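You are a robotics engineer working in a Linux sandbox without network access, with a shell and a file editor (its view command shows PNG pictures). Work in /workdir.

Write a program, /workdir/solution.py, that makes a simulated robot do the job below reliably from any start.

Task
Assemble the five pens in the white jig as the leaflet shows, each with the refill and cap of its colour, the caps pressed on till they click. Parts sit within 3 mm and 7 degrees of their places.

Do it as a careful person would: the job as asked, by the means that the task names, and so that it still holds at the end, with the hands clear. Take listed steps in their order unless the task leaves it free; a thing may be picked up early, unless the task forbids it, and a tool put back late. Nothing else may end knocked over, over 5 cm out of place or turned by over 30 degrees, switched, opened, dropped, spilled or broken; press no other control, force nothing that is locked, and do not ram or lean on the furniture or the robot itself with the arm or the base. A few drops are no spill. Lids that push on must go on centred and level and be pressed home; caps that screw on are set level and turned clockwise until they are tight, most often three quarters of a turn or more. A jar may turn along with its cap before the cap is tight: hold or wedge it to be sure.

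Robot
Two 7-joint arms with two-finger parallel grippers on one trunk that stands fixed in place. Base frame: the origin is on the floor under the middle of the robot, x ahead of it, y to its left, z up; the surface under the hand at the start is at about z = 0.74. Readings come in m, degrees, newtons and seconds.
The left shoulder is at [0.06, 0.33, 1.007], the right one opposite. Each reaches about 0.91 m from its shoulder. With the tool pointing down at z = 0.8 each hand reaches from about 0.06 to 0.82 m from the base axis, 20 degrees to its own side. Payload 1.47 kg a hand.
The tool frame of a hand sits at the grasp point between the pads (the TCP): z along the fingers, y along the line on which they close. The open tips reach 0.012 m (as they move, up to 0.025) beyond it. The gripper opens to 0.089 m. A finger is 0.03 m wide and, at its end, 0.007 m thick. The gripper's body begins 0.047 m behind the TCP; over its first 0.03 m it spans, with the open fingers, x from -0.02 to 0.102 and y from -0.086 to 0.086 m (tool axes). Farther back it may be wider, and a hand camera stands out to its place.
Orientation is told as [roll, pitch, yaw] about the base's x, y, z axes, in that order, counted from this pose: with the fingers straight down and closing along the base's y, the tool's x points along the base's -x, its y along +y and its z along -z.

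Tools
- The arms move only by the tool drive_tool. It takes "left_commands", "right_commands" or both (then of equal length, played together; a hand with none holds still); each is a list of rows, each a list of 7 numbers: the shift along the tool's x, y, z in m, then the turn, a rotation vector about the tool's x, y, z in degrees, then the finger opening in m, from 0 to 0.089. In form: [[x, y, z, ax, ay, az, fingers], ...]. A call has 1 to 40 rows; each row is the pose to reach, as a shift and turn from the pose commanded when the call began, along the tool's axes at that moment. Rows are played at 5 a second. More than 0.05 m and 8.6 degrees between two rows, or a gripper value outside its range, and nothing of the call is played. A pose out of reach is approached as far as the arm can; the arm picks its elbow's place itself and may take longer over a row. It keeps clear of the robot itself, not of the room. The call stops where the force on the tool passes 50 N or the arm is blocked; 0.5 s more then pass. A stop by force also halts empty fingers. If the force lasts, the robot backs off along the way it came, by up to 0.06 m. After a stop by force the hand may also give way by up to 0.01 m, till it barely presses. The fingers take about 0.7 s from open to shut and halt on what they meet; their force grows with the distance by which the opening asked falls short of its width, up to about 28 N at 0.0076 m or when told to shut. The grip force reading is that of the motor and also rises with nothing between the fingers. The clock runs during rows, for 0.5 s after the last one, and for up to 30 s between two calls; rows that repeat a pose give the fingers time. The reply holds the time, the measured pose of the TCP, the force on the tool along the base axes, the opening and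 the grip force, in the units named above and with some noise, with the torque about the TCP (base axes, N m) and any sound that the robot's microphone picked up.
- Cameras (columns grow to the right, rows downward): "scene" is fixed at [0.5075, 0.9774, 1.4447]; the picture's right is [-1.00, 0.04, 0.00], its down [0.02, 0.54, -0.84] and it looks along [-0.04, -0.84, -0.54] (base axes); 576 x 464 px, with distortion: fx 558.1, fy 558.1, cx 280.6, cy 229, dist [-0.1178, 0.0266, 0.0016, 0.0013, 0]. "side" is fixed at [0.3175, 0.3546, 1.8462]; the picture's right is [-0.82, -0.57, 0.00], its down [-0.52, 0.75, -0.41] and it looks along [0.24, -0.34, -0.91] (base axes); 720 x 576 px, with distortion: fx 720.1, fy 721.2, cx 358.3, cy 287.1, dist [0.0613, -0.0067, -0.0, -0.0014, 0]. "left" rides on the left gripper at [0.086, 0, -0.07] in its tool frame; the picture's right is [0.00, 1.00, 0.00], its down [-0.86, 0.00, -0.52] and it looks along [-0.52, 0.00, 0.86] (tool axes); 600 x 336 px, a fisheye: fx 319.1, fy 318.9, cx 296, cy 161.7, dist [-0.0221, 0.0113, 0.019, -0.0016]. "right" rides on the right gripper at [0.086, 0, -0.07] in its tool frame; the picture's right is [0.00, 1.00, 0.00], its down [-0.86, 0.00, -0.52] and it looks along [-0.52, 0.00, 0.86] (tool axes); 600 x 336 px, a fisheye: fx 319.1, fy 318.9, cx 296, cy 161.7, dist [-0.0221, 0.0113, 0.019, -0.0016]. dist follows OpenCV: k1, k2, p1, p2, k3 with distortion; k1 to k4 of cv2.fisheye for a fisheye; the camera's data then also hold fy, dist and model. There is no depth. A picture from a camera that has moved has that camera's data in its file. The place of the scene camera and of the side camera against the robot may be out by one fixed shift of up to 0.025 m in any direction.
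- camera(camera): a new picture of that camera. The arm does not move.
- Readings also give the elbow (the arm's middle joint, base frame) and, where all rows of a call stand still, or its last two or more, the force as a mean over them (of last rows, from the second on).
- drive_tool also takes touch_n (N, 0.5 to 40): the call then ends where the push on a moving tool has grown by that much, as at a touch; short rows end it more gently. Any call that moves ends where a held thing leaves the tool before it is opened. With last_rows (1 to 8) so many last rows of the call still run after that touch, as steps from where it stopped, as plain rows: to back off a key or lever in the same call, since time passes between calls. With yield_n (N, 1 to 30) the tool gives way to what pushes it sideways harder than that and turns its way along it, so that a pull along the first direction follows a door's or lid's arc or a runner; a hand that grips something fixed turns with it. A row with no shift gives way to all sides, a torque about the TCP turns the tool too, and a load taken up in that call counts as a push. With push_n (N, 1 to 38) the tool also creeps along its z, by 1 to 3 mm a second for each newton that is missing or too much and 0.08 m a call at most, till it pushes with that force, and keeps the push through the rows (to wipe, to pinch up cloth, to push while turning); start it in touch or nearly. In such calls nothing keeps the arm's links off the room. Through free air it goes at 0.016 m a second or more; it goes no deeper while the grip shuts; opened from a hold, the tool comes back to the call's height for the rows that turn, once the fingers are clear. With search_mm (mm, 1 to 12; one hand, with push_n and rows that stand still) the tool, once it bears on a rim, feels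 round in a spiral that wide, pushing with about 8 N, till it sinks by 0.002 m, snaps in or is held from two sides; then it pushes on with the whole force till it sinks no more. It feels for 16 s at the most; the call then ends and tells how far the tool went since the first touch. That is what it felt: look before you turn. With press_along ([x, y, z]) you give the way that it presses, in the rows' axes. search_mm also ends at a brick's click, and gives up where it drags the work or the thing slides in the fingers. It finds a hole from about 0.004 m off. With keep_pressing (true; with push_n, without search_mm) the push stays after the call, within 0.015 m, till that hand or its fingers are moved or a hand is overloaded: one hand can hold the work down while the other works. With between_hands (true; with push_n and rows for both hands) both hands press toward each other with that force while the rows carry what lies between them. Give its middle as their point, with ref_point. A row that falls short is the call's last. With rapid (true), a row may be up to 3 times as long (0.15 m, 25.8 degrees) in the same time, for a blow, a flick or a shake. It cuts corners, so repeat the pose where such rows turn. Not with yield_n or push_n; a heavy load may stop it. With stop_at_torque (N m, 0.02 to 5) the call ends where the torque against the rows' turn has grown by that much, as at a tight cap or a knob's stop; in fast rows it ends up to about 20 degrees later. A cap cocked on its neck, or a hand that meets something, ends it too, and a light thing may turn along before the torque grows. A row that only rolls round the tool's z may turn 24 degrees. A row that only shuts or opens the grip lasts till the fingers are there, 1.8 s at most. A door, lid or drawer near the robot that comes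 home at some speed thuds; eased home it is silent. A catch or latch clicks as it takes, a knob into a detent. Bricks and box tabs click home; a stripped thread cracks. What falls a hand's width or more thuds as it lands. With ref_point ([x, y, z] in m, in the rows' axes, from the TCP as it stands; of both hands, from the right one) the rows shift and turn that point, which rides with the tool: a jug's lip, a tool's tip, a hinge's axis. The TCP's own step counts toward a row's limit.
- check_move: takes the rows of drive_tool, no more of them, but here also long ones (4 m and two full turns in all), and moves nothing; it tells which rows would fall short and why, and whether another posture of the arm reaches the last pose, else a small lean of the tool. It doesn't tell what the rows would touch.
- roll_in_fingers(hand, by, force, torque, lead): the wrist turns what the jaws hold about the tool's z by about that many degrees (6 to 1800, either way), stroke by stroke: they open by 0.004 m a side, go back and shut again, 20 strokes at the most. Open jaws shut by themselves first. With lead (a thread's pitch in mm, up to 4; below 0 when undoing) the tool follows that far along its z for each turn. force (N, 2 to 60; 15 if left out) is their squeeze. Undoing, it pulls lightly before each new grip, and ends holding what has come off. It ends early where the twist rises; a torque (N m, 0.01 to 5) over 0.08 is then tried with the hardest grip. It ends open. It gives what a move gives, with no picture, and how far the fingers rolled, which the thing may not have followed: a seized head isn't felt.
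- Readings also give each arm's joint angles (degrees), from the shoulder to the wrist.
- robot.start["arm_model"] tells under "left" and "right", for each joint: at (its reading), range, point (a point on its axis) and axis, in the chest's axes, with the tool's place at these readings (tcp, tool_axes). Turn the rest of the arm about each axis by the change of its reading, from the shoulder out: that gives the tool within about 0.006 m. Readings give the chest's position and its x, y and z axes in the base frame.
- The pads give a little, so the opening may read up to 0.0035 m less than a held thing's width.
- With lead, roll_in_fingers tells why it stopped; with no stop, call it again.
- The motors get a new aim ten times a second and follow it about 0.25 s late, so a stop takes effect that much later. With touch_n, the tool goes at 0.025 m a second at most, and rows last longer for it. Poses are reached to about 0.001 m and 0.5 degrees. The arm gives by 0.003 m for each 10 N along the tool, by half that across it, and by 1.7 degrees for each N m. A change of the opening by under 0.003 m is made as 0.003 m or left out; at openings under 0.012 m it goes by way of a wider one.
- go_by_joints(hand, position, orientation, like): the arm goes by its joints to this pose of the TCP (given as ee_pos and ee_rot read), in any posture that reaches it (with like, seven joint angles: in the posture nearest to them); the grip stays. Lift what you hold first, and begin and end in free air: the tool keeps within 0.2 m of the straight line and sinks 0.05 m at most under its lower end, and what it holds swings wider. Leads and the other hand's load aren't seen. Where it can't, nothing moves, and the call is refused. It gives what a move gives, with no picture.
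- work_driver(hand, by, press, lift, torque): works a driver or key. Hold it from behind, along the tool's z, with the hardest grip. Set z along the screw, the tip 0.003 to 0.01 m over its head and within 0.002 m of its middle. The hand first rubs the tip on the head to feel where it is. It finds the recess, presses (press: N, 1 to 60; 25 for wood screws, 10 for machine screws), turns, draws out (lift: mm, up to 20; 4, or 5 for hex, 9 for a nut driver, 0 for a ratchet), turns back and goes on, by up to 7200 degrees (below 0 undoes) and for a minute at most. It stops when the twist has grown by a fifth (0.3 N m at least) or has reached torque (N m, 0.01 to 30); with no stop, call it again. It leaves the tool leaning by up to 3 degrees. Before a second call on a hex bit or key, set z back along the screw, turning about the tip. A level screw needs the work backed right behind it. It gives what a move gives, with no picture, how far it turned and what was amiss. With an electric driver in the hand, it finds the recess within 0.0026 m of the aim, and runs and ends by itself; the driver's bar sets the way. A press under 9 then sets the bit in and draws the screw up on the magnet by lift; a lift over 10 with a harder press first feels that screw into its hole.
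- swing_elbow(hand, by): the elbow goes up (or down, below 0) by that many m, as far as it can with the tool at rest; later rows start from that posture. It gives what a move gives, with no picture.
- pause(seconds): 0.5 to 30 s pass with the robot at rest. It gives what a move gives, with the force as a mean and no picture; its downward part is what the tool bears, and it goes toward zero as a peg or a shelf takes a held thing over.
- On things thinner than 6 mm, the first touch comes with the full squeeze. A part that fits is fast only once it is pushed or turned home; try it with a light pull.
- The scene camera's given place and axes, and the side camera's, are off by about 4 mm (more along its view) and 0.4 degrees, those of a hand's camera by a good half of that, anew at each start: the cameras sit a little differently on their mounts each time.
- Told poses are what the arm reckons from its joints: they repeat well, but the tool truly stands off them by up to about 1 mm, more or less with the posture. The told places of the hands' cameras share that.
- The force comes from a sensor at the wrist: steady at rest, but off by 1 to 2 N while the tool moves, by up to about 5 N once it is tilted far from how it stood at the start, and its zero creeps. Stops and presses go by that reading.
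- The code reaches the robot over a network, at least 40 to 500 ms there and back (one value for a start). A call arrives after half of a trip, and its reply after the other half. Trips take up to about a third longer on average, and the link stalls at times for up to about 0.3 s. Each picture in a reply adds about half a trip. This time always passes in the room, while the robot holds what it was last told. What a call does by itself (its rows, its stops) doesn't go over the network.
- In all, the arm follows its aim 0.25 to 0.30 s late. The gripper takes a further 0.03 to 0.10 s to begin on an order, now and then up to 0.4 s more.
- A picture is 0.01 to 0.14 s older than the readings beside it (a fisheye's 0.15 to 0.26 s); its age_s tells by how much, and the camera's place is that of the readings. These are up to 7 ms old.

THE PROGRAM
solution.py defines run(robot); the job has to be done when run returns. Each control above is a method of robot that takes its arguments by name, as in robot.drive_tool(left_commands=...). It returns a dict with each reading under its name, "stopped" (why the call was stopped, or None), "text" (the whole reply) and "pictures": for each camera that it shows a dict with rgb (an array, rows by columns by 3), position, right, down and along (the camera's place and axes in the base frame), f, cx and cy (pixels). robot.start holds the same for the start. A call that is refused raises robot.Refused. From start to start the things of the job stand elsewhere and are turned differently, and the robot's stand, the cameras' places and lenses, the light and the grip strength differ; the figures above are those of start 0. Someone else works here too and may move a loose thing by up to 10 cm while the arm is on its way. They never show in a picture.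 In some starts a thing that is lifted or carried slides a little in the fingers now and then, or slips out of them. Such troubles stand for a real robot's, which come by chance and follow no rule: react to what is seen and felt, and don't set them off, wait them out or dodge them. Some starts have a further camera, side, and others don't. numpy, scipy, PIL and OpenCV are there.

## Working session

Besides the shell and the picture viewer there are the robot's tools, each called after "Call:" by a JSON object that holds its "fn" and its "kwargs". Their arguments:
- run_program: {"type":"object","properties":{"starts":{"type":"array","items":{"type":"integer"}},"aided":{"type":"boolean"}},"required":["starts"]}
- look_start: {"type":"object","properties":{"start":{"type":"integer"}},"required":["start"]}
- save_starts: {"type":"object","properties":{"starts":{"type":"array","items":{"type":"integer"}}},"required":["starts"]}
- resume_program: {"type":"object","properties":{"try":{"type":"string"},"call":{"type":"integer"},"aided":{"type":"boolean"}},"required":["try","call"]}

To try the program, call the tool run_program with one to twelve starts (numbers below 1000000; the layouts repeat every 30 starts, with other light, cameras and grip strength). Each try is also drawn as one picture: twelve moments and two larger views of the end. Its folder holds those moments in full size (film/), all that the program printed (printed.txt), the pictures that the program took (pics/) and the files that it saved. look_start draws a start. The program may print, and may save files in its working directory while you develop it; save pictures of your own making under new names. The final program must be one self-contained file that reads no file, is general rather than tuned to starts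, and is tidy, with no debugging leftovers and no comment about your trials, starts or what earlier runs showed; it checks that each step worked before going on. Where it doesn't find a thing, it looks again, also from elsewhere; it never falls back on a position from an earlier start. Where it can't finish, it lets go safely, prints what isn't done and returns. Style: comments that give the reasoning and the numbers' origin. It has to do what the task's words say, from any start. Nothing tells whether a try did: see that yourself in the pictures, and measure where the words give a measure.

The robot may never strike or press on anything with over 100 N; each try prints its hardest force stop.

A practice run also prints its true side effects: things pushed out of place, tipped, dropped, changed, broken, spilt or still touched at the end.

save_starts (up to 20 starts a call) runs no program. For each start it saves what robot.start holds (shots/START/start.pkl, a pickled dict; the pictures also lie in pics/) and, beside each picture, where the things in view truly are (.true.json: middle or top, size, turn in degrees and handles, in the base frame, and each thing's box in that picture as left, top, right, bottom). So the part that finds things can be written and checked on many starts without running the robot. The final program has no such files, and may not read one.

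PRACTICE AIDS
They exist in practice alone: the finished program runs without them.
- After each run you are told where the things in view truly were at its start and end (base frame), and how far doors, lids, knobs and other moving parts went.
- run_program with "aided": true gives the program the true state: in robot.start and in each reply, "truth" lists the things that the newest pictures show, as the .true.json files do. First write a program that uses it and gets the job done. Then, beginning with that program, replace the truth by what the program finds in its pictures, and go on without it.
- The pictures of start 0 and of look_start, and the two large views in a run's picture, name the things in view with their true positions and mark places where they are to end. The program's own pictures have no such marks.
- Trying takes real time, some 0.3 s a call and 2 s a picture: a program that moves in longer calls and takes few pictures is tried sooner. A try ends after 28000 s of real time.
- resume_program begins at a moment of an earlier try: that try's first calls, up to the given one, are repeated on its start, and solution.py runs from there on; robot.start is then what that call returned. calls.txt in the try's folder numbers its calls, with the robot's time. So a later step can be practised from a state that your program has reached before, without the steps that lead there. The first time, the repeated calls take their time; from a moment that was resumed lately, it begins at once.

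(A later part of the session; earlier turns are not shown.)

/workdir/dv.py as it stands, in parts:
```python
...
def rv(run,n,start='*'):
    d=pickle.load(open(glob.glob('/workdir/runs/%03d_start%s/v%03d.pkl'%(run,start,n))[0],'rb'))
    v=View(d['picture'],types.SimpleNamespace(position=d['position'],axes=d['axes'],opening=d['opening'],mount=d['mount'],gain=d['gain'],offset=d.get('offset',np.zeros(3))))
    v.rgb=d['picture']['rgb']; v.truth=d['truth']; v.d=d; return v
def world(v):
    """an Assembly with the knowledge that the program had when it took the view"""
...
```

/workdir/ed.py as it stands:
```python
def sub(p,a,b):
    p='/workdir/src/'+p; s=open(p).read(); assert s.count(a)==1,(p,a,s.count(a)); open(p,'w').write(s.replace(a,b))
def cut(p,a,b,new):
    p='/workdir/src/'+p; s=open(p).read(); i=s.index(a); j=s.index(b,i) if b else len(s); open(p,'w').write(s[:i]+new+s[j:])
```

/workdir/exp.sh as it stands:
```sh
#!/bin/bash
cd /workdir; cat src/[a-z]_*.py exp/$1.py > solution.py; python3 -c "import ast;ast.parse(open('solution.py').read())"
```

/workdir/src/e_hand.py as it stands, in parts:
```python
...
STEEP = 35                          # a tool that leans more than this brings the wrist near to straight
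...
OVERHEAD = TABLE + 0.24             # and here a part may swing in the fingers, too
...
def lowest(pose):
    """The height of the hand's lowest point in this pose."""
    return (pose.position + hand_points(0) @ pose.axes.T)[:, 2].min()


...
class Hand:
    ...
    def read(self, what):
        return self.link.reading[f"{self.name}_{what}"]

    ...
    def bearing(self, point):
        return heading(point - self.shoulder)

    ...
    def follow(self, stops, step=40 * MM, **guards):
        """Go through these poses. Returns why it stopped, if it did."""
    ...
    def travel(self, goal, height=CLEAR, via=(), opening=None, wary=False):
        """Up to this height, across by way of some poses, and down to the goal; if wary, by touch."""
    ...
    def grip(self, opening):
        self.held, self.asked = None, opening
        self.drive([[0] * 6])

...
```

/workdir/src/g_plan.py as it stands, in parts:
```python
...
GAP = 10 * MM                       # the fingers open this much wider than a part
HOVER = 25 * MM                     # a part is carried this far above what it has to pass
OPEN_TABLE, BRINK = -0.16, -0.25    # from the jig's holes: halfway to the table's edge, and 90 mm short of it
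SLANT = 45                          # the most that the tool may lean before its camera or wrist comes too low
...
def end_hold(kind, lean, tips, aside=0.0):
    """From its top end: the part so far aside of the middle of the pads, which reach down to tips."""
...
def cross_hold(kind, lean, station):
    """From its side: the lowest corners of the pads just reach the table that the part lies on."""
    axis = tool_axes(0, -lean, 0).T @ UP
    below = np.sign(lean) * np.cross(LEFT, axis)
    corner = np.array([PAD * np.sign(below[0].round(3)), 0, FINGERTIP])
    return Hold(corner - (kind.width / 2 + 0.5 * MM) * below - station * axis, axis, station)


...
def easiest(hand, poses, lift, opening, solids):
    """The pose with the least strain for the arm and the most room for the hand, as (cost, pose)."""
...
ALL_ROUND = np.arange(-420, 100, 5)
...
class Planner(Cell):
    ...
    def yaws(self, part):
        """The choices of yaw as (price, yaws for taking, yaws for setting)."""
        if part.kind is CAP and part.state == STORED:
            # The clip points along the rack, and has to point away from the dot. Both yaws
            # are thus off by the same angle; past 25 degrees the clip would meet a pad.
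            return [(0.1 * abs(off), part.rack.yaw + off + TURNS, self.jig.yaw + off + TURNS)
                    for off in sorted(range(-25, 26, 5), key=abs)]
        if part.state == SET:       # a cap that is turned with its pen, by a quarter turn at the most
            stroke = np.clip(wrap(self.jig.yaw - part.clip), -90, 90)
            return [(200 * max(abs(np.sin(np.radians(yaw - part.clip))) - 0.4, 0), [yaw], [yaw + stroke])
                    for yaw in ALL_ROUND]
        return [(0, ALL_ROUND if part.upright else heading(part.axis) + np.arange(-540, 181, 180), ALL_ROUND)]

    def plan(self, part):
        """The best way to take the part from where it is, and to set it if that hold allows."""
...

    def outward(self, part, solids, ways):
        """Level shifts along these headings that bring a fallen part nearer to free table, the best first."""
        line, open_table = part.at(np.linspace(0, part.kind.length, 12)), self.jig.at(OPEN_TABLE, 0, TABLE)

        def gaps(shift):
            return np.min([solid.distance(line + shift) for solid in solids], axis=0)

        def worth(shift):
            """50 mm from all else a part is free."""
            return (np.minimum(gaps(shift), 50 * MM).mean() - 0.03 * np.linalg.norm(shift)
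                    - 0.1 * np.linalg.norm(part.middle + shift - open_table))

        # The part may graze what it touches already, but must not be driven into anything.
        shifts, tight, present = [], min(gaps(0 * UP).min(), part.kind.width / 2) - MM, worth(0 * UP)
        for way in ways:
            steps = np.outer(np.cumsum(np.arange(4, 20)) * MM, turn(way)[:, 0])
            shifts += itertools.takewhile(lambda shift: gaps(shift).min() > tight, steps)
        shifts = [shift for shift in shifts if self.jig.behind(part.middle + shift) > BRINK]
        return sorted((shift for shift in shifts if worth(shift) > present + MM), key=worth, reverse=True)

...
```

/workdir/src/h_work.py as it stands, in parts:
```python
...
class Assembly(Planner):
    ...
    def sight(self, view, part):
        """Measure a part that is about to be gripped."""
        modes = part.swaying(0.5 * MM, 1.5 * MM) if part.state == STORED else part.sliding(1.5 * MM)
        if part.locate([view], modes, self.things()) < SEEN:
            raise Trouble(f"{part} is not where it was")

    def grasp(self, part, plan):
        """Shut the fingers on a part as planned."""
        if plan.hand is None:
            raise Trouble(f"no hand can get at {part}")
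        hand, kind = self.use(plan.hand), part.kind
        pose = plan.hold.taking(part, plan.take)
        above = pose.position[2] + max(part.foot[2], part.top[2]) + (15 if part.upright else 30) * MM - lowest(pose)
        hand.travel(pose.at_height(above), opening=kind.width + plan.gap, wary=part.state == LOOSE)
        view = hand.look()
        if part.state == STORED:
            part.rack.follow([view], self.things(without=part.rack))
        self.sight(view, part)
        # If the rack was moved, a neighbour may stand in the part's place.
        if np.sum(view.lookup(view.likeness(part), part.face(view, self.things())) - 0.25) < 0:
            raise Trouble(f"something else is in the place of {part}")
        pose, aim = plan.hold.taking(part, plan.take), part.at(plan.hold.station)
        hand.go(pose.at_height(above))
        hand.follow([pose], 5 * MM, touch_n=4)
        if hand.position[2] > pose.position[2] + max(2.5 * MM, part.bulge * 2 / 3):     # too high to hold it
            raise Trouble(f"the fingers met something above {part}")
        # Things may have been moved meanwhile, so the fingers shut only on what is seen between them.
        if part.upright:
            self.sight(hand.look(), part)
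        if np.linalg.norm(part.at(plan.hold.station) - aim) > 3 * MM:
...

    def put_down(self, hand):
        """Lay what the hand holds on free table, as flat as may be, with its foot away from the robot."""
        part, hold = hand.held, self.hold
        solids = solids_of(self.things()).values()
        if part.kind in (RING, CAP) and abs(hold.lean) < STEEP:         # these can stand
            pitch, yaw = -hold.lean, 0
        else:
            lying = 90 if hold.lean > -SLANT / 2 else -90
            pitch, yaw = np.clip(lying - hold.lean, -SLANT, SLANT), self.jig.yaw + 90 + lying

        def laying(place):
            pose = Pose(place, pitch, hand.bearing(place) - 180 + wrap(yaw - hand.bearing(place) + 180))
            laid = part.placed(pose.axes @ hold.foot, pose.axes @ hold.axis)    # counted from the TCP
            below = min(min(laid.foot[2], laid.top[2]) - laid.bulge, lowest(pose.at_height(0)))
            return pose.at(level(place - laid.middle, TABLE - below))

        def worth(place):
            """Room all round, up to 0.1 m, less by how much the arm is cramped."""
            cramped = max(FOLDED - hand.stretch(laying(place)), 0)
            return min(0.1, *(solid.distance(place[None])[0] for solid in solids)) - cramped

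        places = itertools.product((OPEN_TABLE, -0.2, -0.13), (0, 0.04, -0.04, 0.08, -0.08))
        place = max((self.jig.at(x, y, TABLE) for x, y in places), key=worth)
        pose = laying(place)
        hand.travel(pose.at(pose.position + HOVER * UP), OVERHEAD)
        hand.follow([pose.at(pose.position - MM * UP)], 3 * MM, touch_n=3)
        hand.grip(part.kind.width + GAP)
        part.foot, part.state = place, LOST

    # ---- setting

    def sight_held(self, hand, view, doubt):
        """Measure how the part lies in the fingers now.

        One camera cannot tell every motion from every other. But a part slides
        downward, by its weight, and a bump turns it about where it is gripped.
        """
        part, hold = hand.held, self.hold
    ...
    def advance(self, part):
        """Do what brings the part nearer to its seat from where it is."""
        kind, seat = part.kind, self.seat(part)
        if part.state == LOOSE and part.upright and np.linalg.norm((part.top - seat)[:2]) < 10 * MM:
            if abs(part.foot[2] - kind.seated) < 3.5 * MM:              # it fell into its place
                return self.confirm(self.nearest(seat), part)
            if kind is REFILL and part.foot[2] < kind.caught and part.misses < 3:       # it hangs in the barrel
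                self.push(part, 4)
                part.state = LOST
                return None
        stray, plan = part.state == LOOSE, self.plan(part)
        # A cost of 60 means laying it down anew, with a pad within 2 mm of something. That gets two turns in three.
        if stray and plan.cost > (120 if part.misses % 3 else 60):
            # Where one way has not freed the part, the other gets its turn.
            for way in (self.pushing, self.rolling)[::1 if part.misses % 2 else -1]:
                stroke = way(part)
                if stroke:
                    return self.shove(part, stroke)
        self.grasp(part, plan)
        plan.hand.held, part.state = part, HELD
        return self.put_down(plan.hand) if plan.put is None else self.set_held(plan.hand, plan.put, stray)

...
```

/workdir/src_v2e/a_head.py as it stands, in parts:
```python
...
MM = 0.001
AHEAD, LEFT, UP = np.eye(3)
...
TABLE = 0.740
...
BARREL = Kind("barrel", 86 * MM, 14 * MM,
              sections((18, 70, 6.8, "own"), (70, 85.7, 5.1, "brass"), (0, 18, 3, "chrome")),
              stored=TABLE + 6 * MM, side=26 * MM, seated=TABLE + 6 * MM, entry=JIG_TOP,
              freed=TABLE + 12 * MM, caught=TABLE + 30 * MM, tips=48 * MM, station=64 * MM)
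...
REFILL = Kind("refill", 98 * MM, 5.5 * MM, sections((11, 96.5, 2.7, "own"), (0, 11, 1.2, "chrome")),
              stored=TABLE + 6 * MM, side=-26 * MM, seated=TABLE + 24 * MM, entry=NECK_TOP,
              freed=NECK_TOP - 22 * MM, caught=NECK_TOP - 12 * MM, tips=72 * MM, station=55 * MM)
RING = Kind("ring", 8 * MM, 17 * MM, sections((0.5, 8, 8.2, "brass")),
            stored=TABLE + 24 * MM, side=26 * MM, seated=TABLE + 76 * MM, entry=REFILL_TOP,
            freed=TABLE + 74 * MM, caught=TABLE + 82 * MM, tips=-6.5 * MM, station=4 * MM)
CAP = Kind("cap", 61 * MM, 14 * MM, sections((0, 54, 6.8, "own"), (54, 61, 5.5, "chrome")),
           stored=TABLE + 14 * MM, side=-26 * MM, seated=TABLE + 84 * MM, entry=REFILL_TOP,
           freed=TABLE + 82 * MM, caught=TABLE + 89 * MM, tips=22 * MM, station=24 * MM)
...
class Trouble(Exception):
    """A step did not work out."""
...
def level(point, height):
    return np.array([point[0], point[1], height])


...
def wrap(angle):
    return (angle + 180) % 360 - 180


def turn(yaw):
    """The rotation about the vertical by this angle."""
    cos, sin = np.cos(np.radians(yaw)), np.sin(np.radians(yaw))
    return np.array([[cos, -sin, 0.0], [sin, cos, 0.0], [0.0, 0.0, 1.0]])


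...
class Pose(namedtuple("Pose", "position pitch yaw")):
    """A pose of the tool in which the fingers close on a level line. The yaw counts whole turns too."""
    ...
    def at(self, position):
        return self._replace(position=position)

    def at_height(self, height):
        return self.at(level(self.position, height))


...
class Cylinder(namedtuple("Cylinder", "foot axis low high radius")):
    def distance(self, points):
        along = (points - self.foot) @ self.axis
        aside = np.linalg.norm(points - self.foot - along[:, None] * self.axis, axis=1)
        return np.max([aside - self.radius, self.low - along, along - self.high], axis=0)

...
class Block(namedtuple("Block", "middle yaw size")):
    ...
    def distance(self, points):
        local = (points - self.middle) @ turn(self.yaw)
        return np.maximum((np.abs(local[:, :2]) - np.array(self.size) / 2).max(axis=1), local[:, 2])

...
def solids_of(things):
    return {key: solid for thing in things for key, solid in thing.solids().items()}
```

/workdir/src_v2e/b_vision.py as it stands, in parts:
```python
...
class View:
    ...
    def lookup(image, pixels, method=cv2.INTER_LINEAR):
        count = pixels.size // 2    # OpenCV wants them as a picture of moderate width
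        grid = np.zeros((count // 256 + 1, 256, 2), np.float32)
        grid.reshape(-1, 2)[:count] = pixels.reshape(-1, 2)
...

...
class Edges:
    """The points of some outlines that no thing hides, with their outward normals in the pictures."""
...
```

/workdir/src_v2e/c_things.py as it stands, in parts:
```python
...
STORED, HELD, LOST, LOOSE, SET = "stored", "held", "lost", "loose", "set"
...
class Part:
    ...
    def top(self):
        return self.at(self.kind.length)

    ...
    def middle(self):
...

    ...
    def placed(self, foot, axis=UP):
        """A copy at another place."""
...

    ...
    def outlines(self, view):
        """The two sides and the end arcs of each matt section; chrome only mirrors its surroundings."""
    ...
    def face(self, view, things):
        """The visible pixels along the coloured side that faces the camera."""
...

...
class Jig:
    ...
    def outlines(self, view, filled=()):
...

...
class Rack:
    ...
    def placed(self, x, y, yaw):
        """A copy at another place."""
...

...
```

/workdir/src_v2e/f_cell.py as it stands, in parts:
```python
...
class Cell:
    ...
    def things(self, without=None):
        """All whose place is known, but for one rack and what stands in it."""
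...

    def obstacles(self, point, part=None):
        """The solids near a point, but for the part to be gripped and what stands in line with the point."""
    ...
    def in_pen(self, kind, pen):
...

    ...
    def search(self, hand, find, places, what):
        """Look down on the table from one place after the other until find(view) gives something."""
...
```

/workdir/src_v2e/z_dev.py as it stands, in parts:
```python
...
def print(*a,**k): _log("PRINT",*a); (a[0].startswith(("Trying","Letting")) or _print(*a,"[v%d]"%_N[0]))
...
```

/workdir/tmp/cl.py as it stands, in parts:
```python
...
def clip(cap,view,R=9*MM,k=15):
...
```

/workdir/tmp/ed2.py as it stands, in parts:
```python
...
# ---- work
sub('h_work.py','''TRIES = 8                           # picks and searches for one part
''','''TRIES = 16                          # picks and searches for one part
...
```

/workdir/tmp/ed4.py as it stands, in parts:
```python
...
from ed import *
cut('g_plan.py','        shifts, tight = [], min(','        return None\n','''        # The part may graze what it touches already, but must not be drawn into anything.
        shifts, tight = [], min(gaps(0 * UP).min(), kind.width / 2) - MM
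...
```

```bash
cd /workdir && cp -r src src_v2f && cat > tmp/e50.py <<'E'
from ed import *
cut('g_plan.py','        if part.state == SET:       # a cap that is turned','        return [(0, ALL_ROUND if','''        if part.state == SET:       # a cap is turned with its pen: by a quarter turn at the most, less at far reach
            whole = wrap(self.jig.yaw - part.clip)
            return [(200 * max(abs(np.sin(np.radians(yaw - part.clip))) - 0.4, 0) + abs(whole - stroke),
                     [yaw], [yaw + stroke])
                    for stroke in {np.clip(whole, -most, most) for most in (90, 45, 20)} for yaw in ALL_ROUND]
''')
sub('g_plan.py','''    def outward(self, part, solids, ways):''','''    def laying(self, hand, hold):
        """The pose that lays what a hand holds on free table, as flat as may be and with its foot away from it."""
        part, solids = hand.held, solids_of(self.things()).values()
        if part.kind in (RING, CAP) and abs(hold.lean) < STEEP:         # these can stand
            pitch, yaw = -hold.lean, 0
        else:
            lying = 90 if hold.lean > -SLANT / 2 else -90
            pitch, yaw = np.clip(lying - hold.lean, -SLANT, SLANT), self.jig.yaw + 90 + lying
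        best = np.inf, None
        for aside, x, y in itertools.product((0, 45, -45, 90, -90), (OPEN_TABLE, -0.2, -0.13), range(-8, 9, 4)):
            place = self.jig.at(x, y / 100, TABLE)
            pose = Pose(place, pitch, hand.bearing(place) - 180 + wrap(yaw + aside - hand.bearing(place) + 180))
            laid = part.placed(pose.axes @ hold.foot, pose.axes @ hold.axis)    # counted from the TCP
            below = min(min(laid.foot[2], laid.top[2]) - laid.bulge, lowest(pose.at_height(0)))
            cost, pose = easiest(hand, [pose.at(level(place - laid.middle, TABLE - below))], HOVER,
                                 part.kind.width + 2 * GAP, self.obstacles(place))
            # With 0.1 m of room all round, it can be picked up again in any way.
            crowding = max(0, *(0.1 - solid.distance(place[None])[0] for solid in solids))
            best = min(best, (cost + 0.6 * (crowding / MM + abs(aside)), pose), key=lambda pair: pair[0])
        if best[1] is None:
            raise Trouble(f"there is no room to put {part} down")
        return best[1]

    def outward(self, part, solids, ways):''')
cut('h_work.py','    def put_down(self, hand):','    # ---- setting','''    def put_down(self, hand):
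        """Lay what the hand holds on free table."""
        part, pose = hand.held, self.laying(hand, self.hold)
        hand.travel(pose.at(pose.position + HOVER * UP), OVERHEAD, wary=True)
        hand.follow([pose.at(pose.position - MM * UP)], 3 * MM, touch_n=3)
        hand.grip(part.kind.width + GAP)
        part.foot, part.state = hand.position, LOST

''')
sub('h_work.py','''        """Measure a part that is about to be gripped."""
''','''        """Measure a part that is about to be gripped. A fallen one may be hidden from here; then the grip tells."""
        if part.state == LOOSE and Edges(part.outlines(view), self.things()).keep.mean() < 0.5:
            return
''')
sub('h_work.py','''        if part.state == STORED:
            part.rack.follow([view], self.things(without=part.rack))
        self.sight(view, part)
        # If the rack was moved, a neighbour may stand in the part's place.
        if np.sum(view.lookup(view.likeness(part), part.face(view, self.things())) - 0.25) < 0:
            raise''','''        if part.state == STORED:
            part.rack.follow([view], self.things(without=part.rack))
        self.sight(view, part)
        # If the rack was moved, a neighbour may stand in the part's place.
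        likeness = view.lookup(view.likeness(part), part.face(view, self.things()))
        if part.state != LOOSE and np.sum(likeness - 0.25) < 0:
            raise''')
sub('h_work.py','''        # A cost of 60 means laying it down anew, with a pad within 2 mm of something. That gets two turns in three.
        if stray and plan.cost > (120 if part.misses % 3 else 60):''','''        # A cost of 60 means laying it down anew, with a pad within 2 mm of something. Such a grip gets two
        # turns in three; at the third, and ever more readily after misses, the part is first moved into the open.
        if stray and plan.cost > (120 if part.misses % 3 else 60 - 10 * part.misses):''')
E
python3 tmp/e50.py; awk 'length>120' src/[a-y]_*.py
cat > tmp/t51.py <<'E'
from dv import *
import re
seen=set()
for f in sorted(glob.glob('/workdir/runs/03[234]_start*/log.txt')):
    run=int(f.split('/')[-2][:3]); st=f.split('start')[1].split('/')[0]
    if int(st)%30 in seen: continue
    try: v=rv(run,25,st)
    except Exception: continue
    seen.add(int(st)%30); c=world(v); out=[]
    t=time.time()
    for hand in c.hands:
      for kind,lean in ((BARREL,120),(BARREL,-120),(REFILL,135),(BARREL,90),(CAP,-45),(BARREL,0),(RING,8),(BARREL,45)):
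        p=[p for p in c.parts if p.kind is kind][0]; s=p.state; p.state=HELD; hand.held=p
        hold=end_hold(kind,lean,kind.tips) if 0<=lean<30 else cross_hold(kind,lean,kind.length/2)
        try:
            q=c.laying(hand,hold); l=(q.position-c.jig.middle)@turn(c.jig.yaw); out.append('%d,%d/%d'%(l[0]*100,l[1]*100,wrap(q.yaw-c.jig.yaw)))
        except Trouble: out.append('NONE')
        p.state=s
    print(st,c.jig.middle[:2].round(2),' '.join(out),'%.1f'%((time.time()-t)/16))
E
python3 tmp/t51.py
```

```text
91 [0.64 0.08] -20,-8/179 -20,-8/0 -19,-8/179 -20,-8/179 -20,-8/0 -22,-7/179 -20,-8/0 -20,-8/179 -20,-8/-180 -20,-8/0 -19,-8/-180 -20,-8/-180 -20,-8/0 -22,-8/-180 -20,-8/0 -20,-8/-180 0.2
95 [ 0.54 -0.02] -20,-8/-180 -20,-8/0 -19,-8/-180 -20,-8/-180 -20,-8/0 -22,-8/-180 -20,-7/0 -20,-8/-180 -20,-8/180 -16,-7/0 -19,-8/180 -16,-7/-179 -16,-4/0 -18,0/-179 -16,-7/0 -16,-4/-180 0.2
100 [0.54 0.03] -20,-8/-179 -20,-8/0 -19,-8/-179 -20,-8/-179 -20,-8/0 -22,-8/-179 -20,-7/0 -20,-8/-179 -20,-8/180 -16,-7/0 -19,-8/180 -16,-7/-180 -16,-7/0 -18,-4/-180 -16,-7/0 -16,-8/-180 0.2
101 [0.54 0.08] -20,0/180 -16,-3/0 -19,0/180 -16,-4/-179 -16,-4/0 -18,-4/-179 -16,-3/0 -16,-4/-179 -20,0/180 -16,-3/0 -19,0/180 -16,-4/-179 -16,-4/0 -18,-4/-179 -16,-3/0 -16,-4/-179 0.2
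102 [ 0.54 -0.12] -20,0/-180 -20,0/0 -19,0/-180 -20,0/-180 -20,0/0 -22,0/-180 -20,0/0 -20,0/-180 -20,0/-180 -20,0/0 -19,0/-180 -20,0/-180 -16,7/0 -18,8/-180 -20,0/0 -16,7/-180 0.2
103 [0.64 0.03] -20,-8/-180 -20,-8/0 -19,-8/-180 -20,-8/-180 -20,-8/0 -22,-8/-180 -20,-7/0 -20,-8/-180 -20,-8/-179 -16,-8/0 -19,-8/-179 -16,-8/-179 -16,-8/0 -18,-8/-179 -16,-7/0 -16,-8/-179 0.2
104 [0.54 0.08] -20,-8/-179 -20,-8/0 -19,-8/-179 -20,-8/-179 -20,-8/0 -22,-8/-179 -20,-7/0 -20,-8/-179 -20,-8/180 -16,-8/0 -19,-8/180 -16,-8/180 -16,-8/0 -18,-7/180 -16,-7/0 -16,-8/180 0.2
105 [ 0.59 -0.07] -20,-7/180 -20,-8/0 -19,-3/-180 -20,-7/180 -20,-7/0 -22,-7/180 -20,-7/0 -20,-7/180 -20,-7/180 -16,-7/0 -19,-7/180 -16,-7/-180 -16,0/0 -18,0/180 -16,-7/0 -16,0/180 0.2
106 [ 0.64 -0.02] -20,-7/179 -20,-7/0 -19,-4/180 -20,-7/179 -20,-7/0 -22,-7/179 -20,-7/0 -20,-7/179 -20,-7/180 -16,-8/0 -19,-7/180 -16,-8/-179 -16,-8/0 -18,-8/-179 -16,-7/0 -16,-8/-179 0.2
107 [ 0.69 -0.02] -20,8/-180 -20,8/0 -19,8/-180 -20,8/-180 -20,8/0 -22,8/-180 -20,8/0 -20,8/-180 -20,8/-180 -20,8/0 -19,0/180 -20,8/-180 -20,8/0 -22,8/-180 -20,8/0 -20,8/-180 0.3
108 [0.54 0.03] -20,-8/-179 -20,-8/0 -19,-8/-179 -20,-8/-179 -20,-8/0 -22,-8/-179 -20,-8/0 -20,-8/-179 -20,-8/180 -16,-4/0 -19,-8/180 -16,-4/-179 -16,-4/0 -18,-4/-179 -16,-4/0 -16,-4/-179 0.2
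83 [0.54 0.03] -20,-8/-179 -20,-7/0 -19,-7/-179 -20,-7/-179 -20,-7/0 -22,-8/-179 -20,-7/0 -20,-8/-179 -20,-8/-179 -16,-8/0 -19,-7/-179 -16,-7/-179 -16,-8/0 -18,-4/-179 -16,-7/0 -16,-8/-179 0.2
88 [ 0.69 -0.07] -20,0/-179 -20,0/0 -19,8/-179 -20,-7/-180 -20,-7/0 -22,-7/-180 -20,-7/0 -20,-7/-180 -20,-7/180 -16,-8/0 -19,-7/180 -15,-8/-180 -16,-8/0 -18,-8/-180 -16,-7/0 -16,-8/-180 0.2
109 [ 0.64 -0.07] -20,-4/179 -20,-4/0 -19,0/-180 -20,-4/179 -20,-4/0 -22,-3/179 -20,-3/0 -20,-4/179 -20,-4/180 -16,-4/0 -19,-4/180 -16,-4/179 -16,-4/0 -18,-3/179 -16,-3/0 -16,-4/179 0.2
110 [ 0.64 -0.07] -20,-3/-180 -20,-3/0 -19,0/179 -20,-3/-180 -20,-3/0 -22,-3/-180 -20,-4/0 -20,-3/-180 -20,-3/-180 -16,-3/0 -19,-3/-180 -16,-4/-179 -16,-4/0 -18,-4/-179 -16,-4/0 -16,-4/-179 0.2
111 [ 0.54 -0.07] -20,-7/-179 -20,-7/0 -19,-7/-179 -19,-7/-179 -20,-7/0 -22,-7/-179 -20,-8/0 -20,-7/-179 -20,-7/-180 -16,-8/0 -19,-7/-180 -16,-8/-180 -20,3/0 -22,3/-180 -16,-8/0 -16,0/180 0.2
112 [0.54 0.03] -20,-7/-179 -20,-7/0 -19,-7/-179 -19,-7/-179 -20,-7/0 -22,-8/-179 -20,-8/0 -20,-8/-179 -20,-7/-180 -16,-8/0 -19,-8/-180 -16,-8/-180 -16,-8/0 -18,-3/180 -16,-8/0 -16,-8/-180 0.2
114 [0.54 0.03] -20,-4/-180 -20,-4/0 -19,-3/-180 -20,-4/-180 -20,-3/0 -22,-4/-180 -20,-3/0 -20,-4/-180 -20,-4/-180 -16,-4/0 -19,-3/-180 -16,-4/-179 -16,-3/0 -18,-4/-179 -16,-3/0 -16,-4/-179 0.2
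115 [ 0.54 -0.02] -20,-8/-179 -20,-8/0 -19,-8/-179 -20,-8/-179 -20,-8/0 -22,-8/-179 -20,-7/0 -20,-8/-179 -20,-8/-180 -20,-8/0 -19,-8/-180 -20,-8/-180 -16,-4/0 -18,0/-180 -20,-7/0 -16,-4/-180 0.2
116 [ 0.64 -0.07] -20,-8/-179 -20,-8/0 -19,0/-179 -20,-8/-179 -20,-8/0 -22,-8/-179 -20,-8/0 -20,-8/-179 -20,-8/-180 -16,-8/0 -19,-8/-180 -15,-8/-179 -16,-8/0 -18,-4/-179 -16,-8/0 -16,-8/-179 0.2
117 [ 0.69 -0.02] -20,-8/-179 -20,-8/0 -19,4/-180 -20,-8/-179 -20,-8/0 -22,-8/-179 -20,-8/0 -20,-8/-179 -20,-8/-179 -16,-7/0 -19,-8/-179 -16,-8/-179 -16,-8/0 -18,-8/-179 -16,-8/0 -16,-8/-179 0.2
119 [ 0.54 -0.07] -20,4/-179 -20,4/0 -19,3/-179 -20,3/-179 -20,3/0 -22,3/-179 -20,4/0 -20,3/-179 -20,4/-179 -16,3/0 -19,3/-179 -15,3/-179 -16,3/0 -18,3/-179 -16,4/0 -16,3/-179 0.2
```

```bash
cd /workdir && cat > tmp/e51.py <<'E'
from ed import *
cut('g_plan.py','        best = np.inf, None\n        for aside, x, y in','        if best[1] is None:','''        best = np.inf, None
        for aside, x, y in itertools.product((0, 45, -45, 90, -90), (0, -0.04, 0.03), (0, 0.04, -0.04, 0.08, -0.08)):
            place = self.jig.at(OPEN_TABLE + x, y, TABLE)
            pose = Pose(place, pitch, hand.bearing(place) - 180 + wrap(yaw + aside - hand.bearing(place) + 180))
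            laid = part.placed(pose.axes @ hold.foot, pose.axes @ hold.axis)    # counted from the TCP
            below = min(min(laid.foot[2], laid.top[2]) - laid.bulge, lowest(pose.at_height(0)))
            cost, pose = easiest(hand, [pose.at(level(place - laid.middle, TABLE - below))], HOVER,
                                 part.kind.width + 2 * GAP, self.obstacles(place))
            # With 0.1 m of room all round, it can be picked up again in any way.
            crowding = max(0, *(0.1 - solid.distance(place[None])[0] for solid in solids))
            cost += 0.6 * (crowding / MM + abs(aside)) + 0.1 * np.hypot(x, y) / MM
            best = min(best, (cost, pose), key=lambda pair: pair[0])
''')
E
python3 tmp/e51.py; awk 'length>120' src/[a-y]_*.py; python3 tmp/t51.py | head -8
grep -n "plan the cap\|sight_cap" runs/034_start88/log.txt | tail -22 | cut -c1-200 | head -8
```

```text
91 [0.64 0.08] -20,0/-180 -16,0/0 -19,0/-180 -16,0/-179 -16,0/0 -18,0/-179 -16,0/0 -16,0/-179 -20,0/-180 -16,0/0 -19,0/-180 -16,0/-180 -16,0/0 -18,0/-180 -16,0/0 -16,0/-180 0.2
95 [ 0.54 -0.02] -20,0/-180 -16,0/0 -19,0/-180 -15,0/-180 -16,0/0 -18,0/-180 -16,0/0 -16,0/-180 -20,0/-180 -16,0/0 -19,0/-180 -15,0/-179 -16,0/0 -18,0/-179 -16,0/0 -16,0/-179 0.2
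100 [0.54 0.03] -20,0/-179 -16,0/0 -19,0/-179 -15,0/-179 -16,0/0 -18,0/-179 -16,0/0 -16,0/-179 -20,0/-180 -16,0/0 -19,0/-180 -15,0/180 -16,0/0 -18,0/180 -16,0/0 -16,0/180 0.2
101 [0.54 0.08] -20,0/180 -16,0/0 -19,0/180 -15,0/-179 -16,-4/0 -18,-4/-179 -16,0/0 -16,-4/-179 -20,0/180 -16,0/0 -19,0/180 -15,0/-180 -16,0/0 -18,0/-180 -16,0/0 -16,0/-180 0.2
102 [ 0.54 -0.12] -20,0/-180 -20,0/0 -19,0/-180 -20,0/-180 -20,0/0 -22,0/-180 -20,0/0 -20,0/-180 -20,0/-180 -20,0/0 -19,0/-180 -20,0/-180 -16,7/0 -18,8/-180 -20,0/0 -16,7/-180 0.2
103 [0.64 0.03] -20,0/-179 -16,0/0 -19,0/-179 -16,0/-180 -16,0/0 -18,0/-180 -16,0/0 -16,0/-180 -20,0/-179 -16,0/0 -19,0/-179 -16,0/-180 -16,0/0 -18,0/-180 -16,0/0 -16,0/-180 0.2
104 [0.54 0.08] -20,0/179 -16,0/0 -19,0/179 -16,0/179 -16,-4/0 -18,-4/-180 -16,0/0 -16,-4/-180 -20,0/179 -16,0/0 -19,0/179 -16,0/179 -16,0/0 -18,0/179 -16,0/0 -16,0/179 0.2
105 [ 0.59 -0.07] -20,0/-179 -16,0/0 -19,0/-179 -16,0/180 -16,0/0 -18,0/180 -16,0/0 -16,0/180 -20,0/180 -16,0/0 -19,0/180 -16,0/180 -16,0/0 -18,0/180 -16,0/0 -16,0/180 0.2
1299:1839.2 sight_cap the cap of pen 1 -> None CLIP 166.4 off [ 0.6 -0.4]true-est [-1.3 -0.6  0.5] tilt 0 yaw 75.0 (0.6s)
1300:1839.2 plan the cap of pen 1 -> (inf, None, None, None, None, None)  (1.4s)
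1312:1860.8 sight_cap the cap of pen 1 -> None CLIP 166.7 off [ 0.6 -0.4]true-est [-1.4 -0.6  0.5] tilt 0 yaw 75.0 (0.5s)
1313:1860.8 plan the cap of pen 1 -> (inf, None, None, None, None, None)  (1.3s)
1325:1882.3 sight_cap the cap of pen 1 -> None CLIP 166.7 off [ 0.5 -0.3]true-est [-1.3 -0.7  0.5] tilt 0 yaw 75.0 (0.6s)
1326:1882.3 plan the cap of pen 1 -> (inf, None, None, None, None, None)  (1.3s)
1338:1903.8 sight_cap the cap of pen 1 -> None CLIP 167.6 off [ 0.5 -0.4]true-est [-1.3 -0.6  0.5] tilt 0 yaw 75.0 (0.5s)
1339:1903.8 plan the cap of pen 1 -> (inf, None, None, None, None, None)  (1.3s)
```

```bash
cd /workdir && sed -n 1290,1299p runs/034_start88/log.txt | grep look | cut -c1-100; cat > tmp/t52.py <<'E'
from dv import *
import re
L=open('/workdir/runs/034_start88/log.txt').read().splitlines()
n=[int(re.search(r'look (\d+)',l).group(1)) for l in L[:1299] if ' look ' in l][-1]
v=rv(34,n,'88'); c=world(v)
for pen in range(5):
  cap=c.in_pen(CAP,pen)
  for off in (167,-167,120,-120,90,-90,45,-45,10):
    cap.clip=c.jig.yaw+off; out=[]; t=time.time()
    for k in range(12):
        p=c.plan(cap)
        if p.hand is None: out.append('NONE'); break
        out.append('%s%.0f:%d>%d l%d'%(p.hand.name[0],p.cost,p.take,p.put,p.hold.lean))
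        cap.clip+=p.put-p.take
        if abs(wrap(cap.clip-c.jig.yaw))<1: break
    print(pen,off,' | '.join(out),'%.1fs'%(time.time()-t))
  if pen==2: break
E
python3 tmp/t52.py
```

```text
1829.1    look 223 right [ 0.6669 -0.0012  0.9397] [-0.2, -0.1, -24.7]
1839.2    look 224 right [ 0.6672 -0.0008  0.9402] [-0.1, -0.2, 51.6]
0 167 l145:-25>-70 l8 | l93:-50>-95 l19 | r71:-285>-330 l15 | r23:10>-22 l15 2.9s
0 -167 l157:-360>-315 l19 | l108:-100>-55 l19 | l37:-100>-23 l19 3.3s
0 120 l91:-50>-95 l19 | r67:-280>-325 l15 | r24:10>-20 l15 1.9s
0 -120 l100:-95>-50 l15 | l42:-100>-25 l24 1.8s
0 90 r82:-280>-325 l15 | l30:-320>-365 l15 1.4s
0 -90 l66:-95>-50 l15 | r30:-30>15 l28 1.1s
0 45 l30:-320>-365 l15 0.4s
0 -45 r30:-30>15 l28 0.3s
0 10 r22:-5>-15 l12 0.2s
1 167 r131:5>-40 l12 | l93:-35>-80 l15 | r32:-260>-337 l19 3.6s
1 -167 r140:-325>-280 l8 | r95:-325>-280 l8 | r39:-50>27 l19 4.1s
1 120 l92:-40>-85 l19 | r36:-260>-335 l19 2.3s
1 -120 r93:-320>-275 l8 | r32:-50>25 l19 2.4s
1 90 r63:-270>-315 l12 | r15:25>-20 l8 1.7s
1 -90 l62:-80>-35 l15 | r9:-40>5 l12 2.0s
1 45 r15:25>-20 l8 0.5s
1 -45 r9:-40>5 l12 0.4s
1 10 r6:5>-5 l8 0.2s
2 167 r115:5>-85 l0 | r22:-260>-337 l4 2.1s
2 -167 r112:-340>-250 l8 | r11:-60>17 l8 1.7s
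2 120 r67:-250>-340 l8 | r9:10>-20 l4 1.8s
2 -120 r67:-130>-40 l0 | r6:-40>-10 l4 1.4s
2 90 r37:-250>-340 l8 1.0s
2 -90 r31:-65>25 l8 0.8s
2 45 r14:25>-20 l4 0.7s
2 -45 r5:-45>0 l4 0.7s
2 10 r6:5>-5 l4 0.4s
```

```bash
cd /workdir && ./exp.sh e3 && wc -l solution.py
```

```text
2065 solution.py
```

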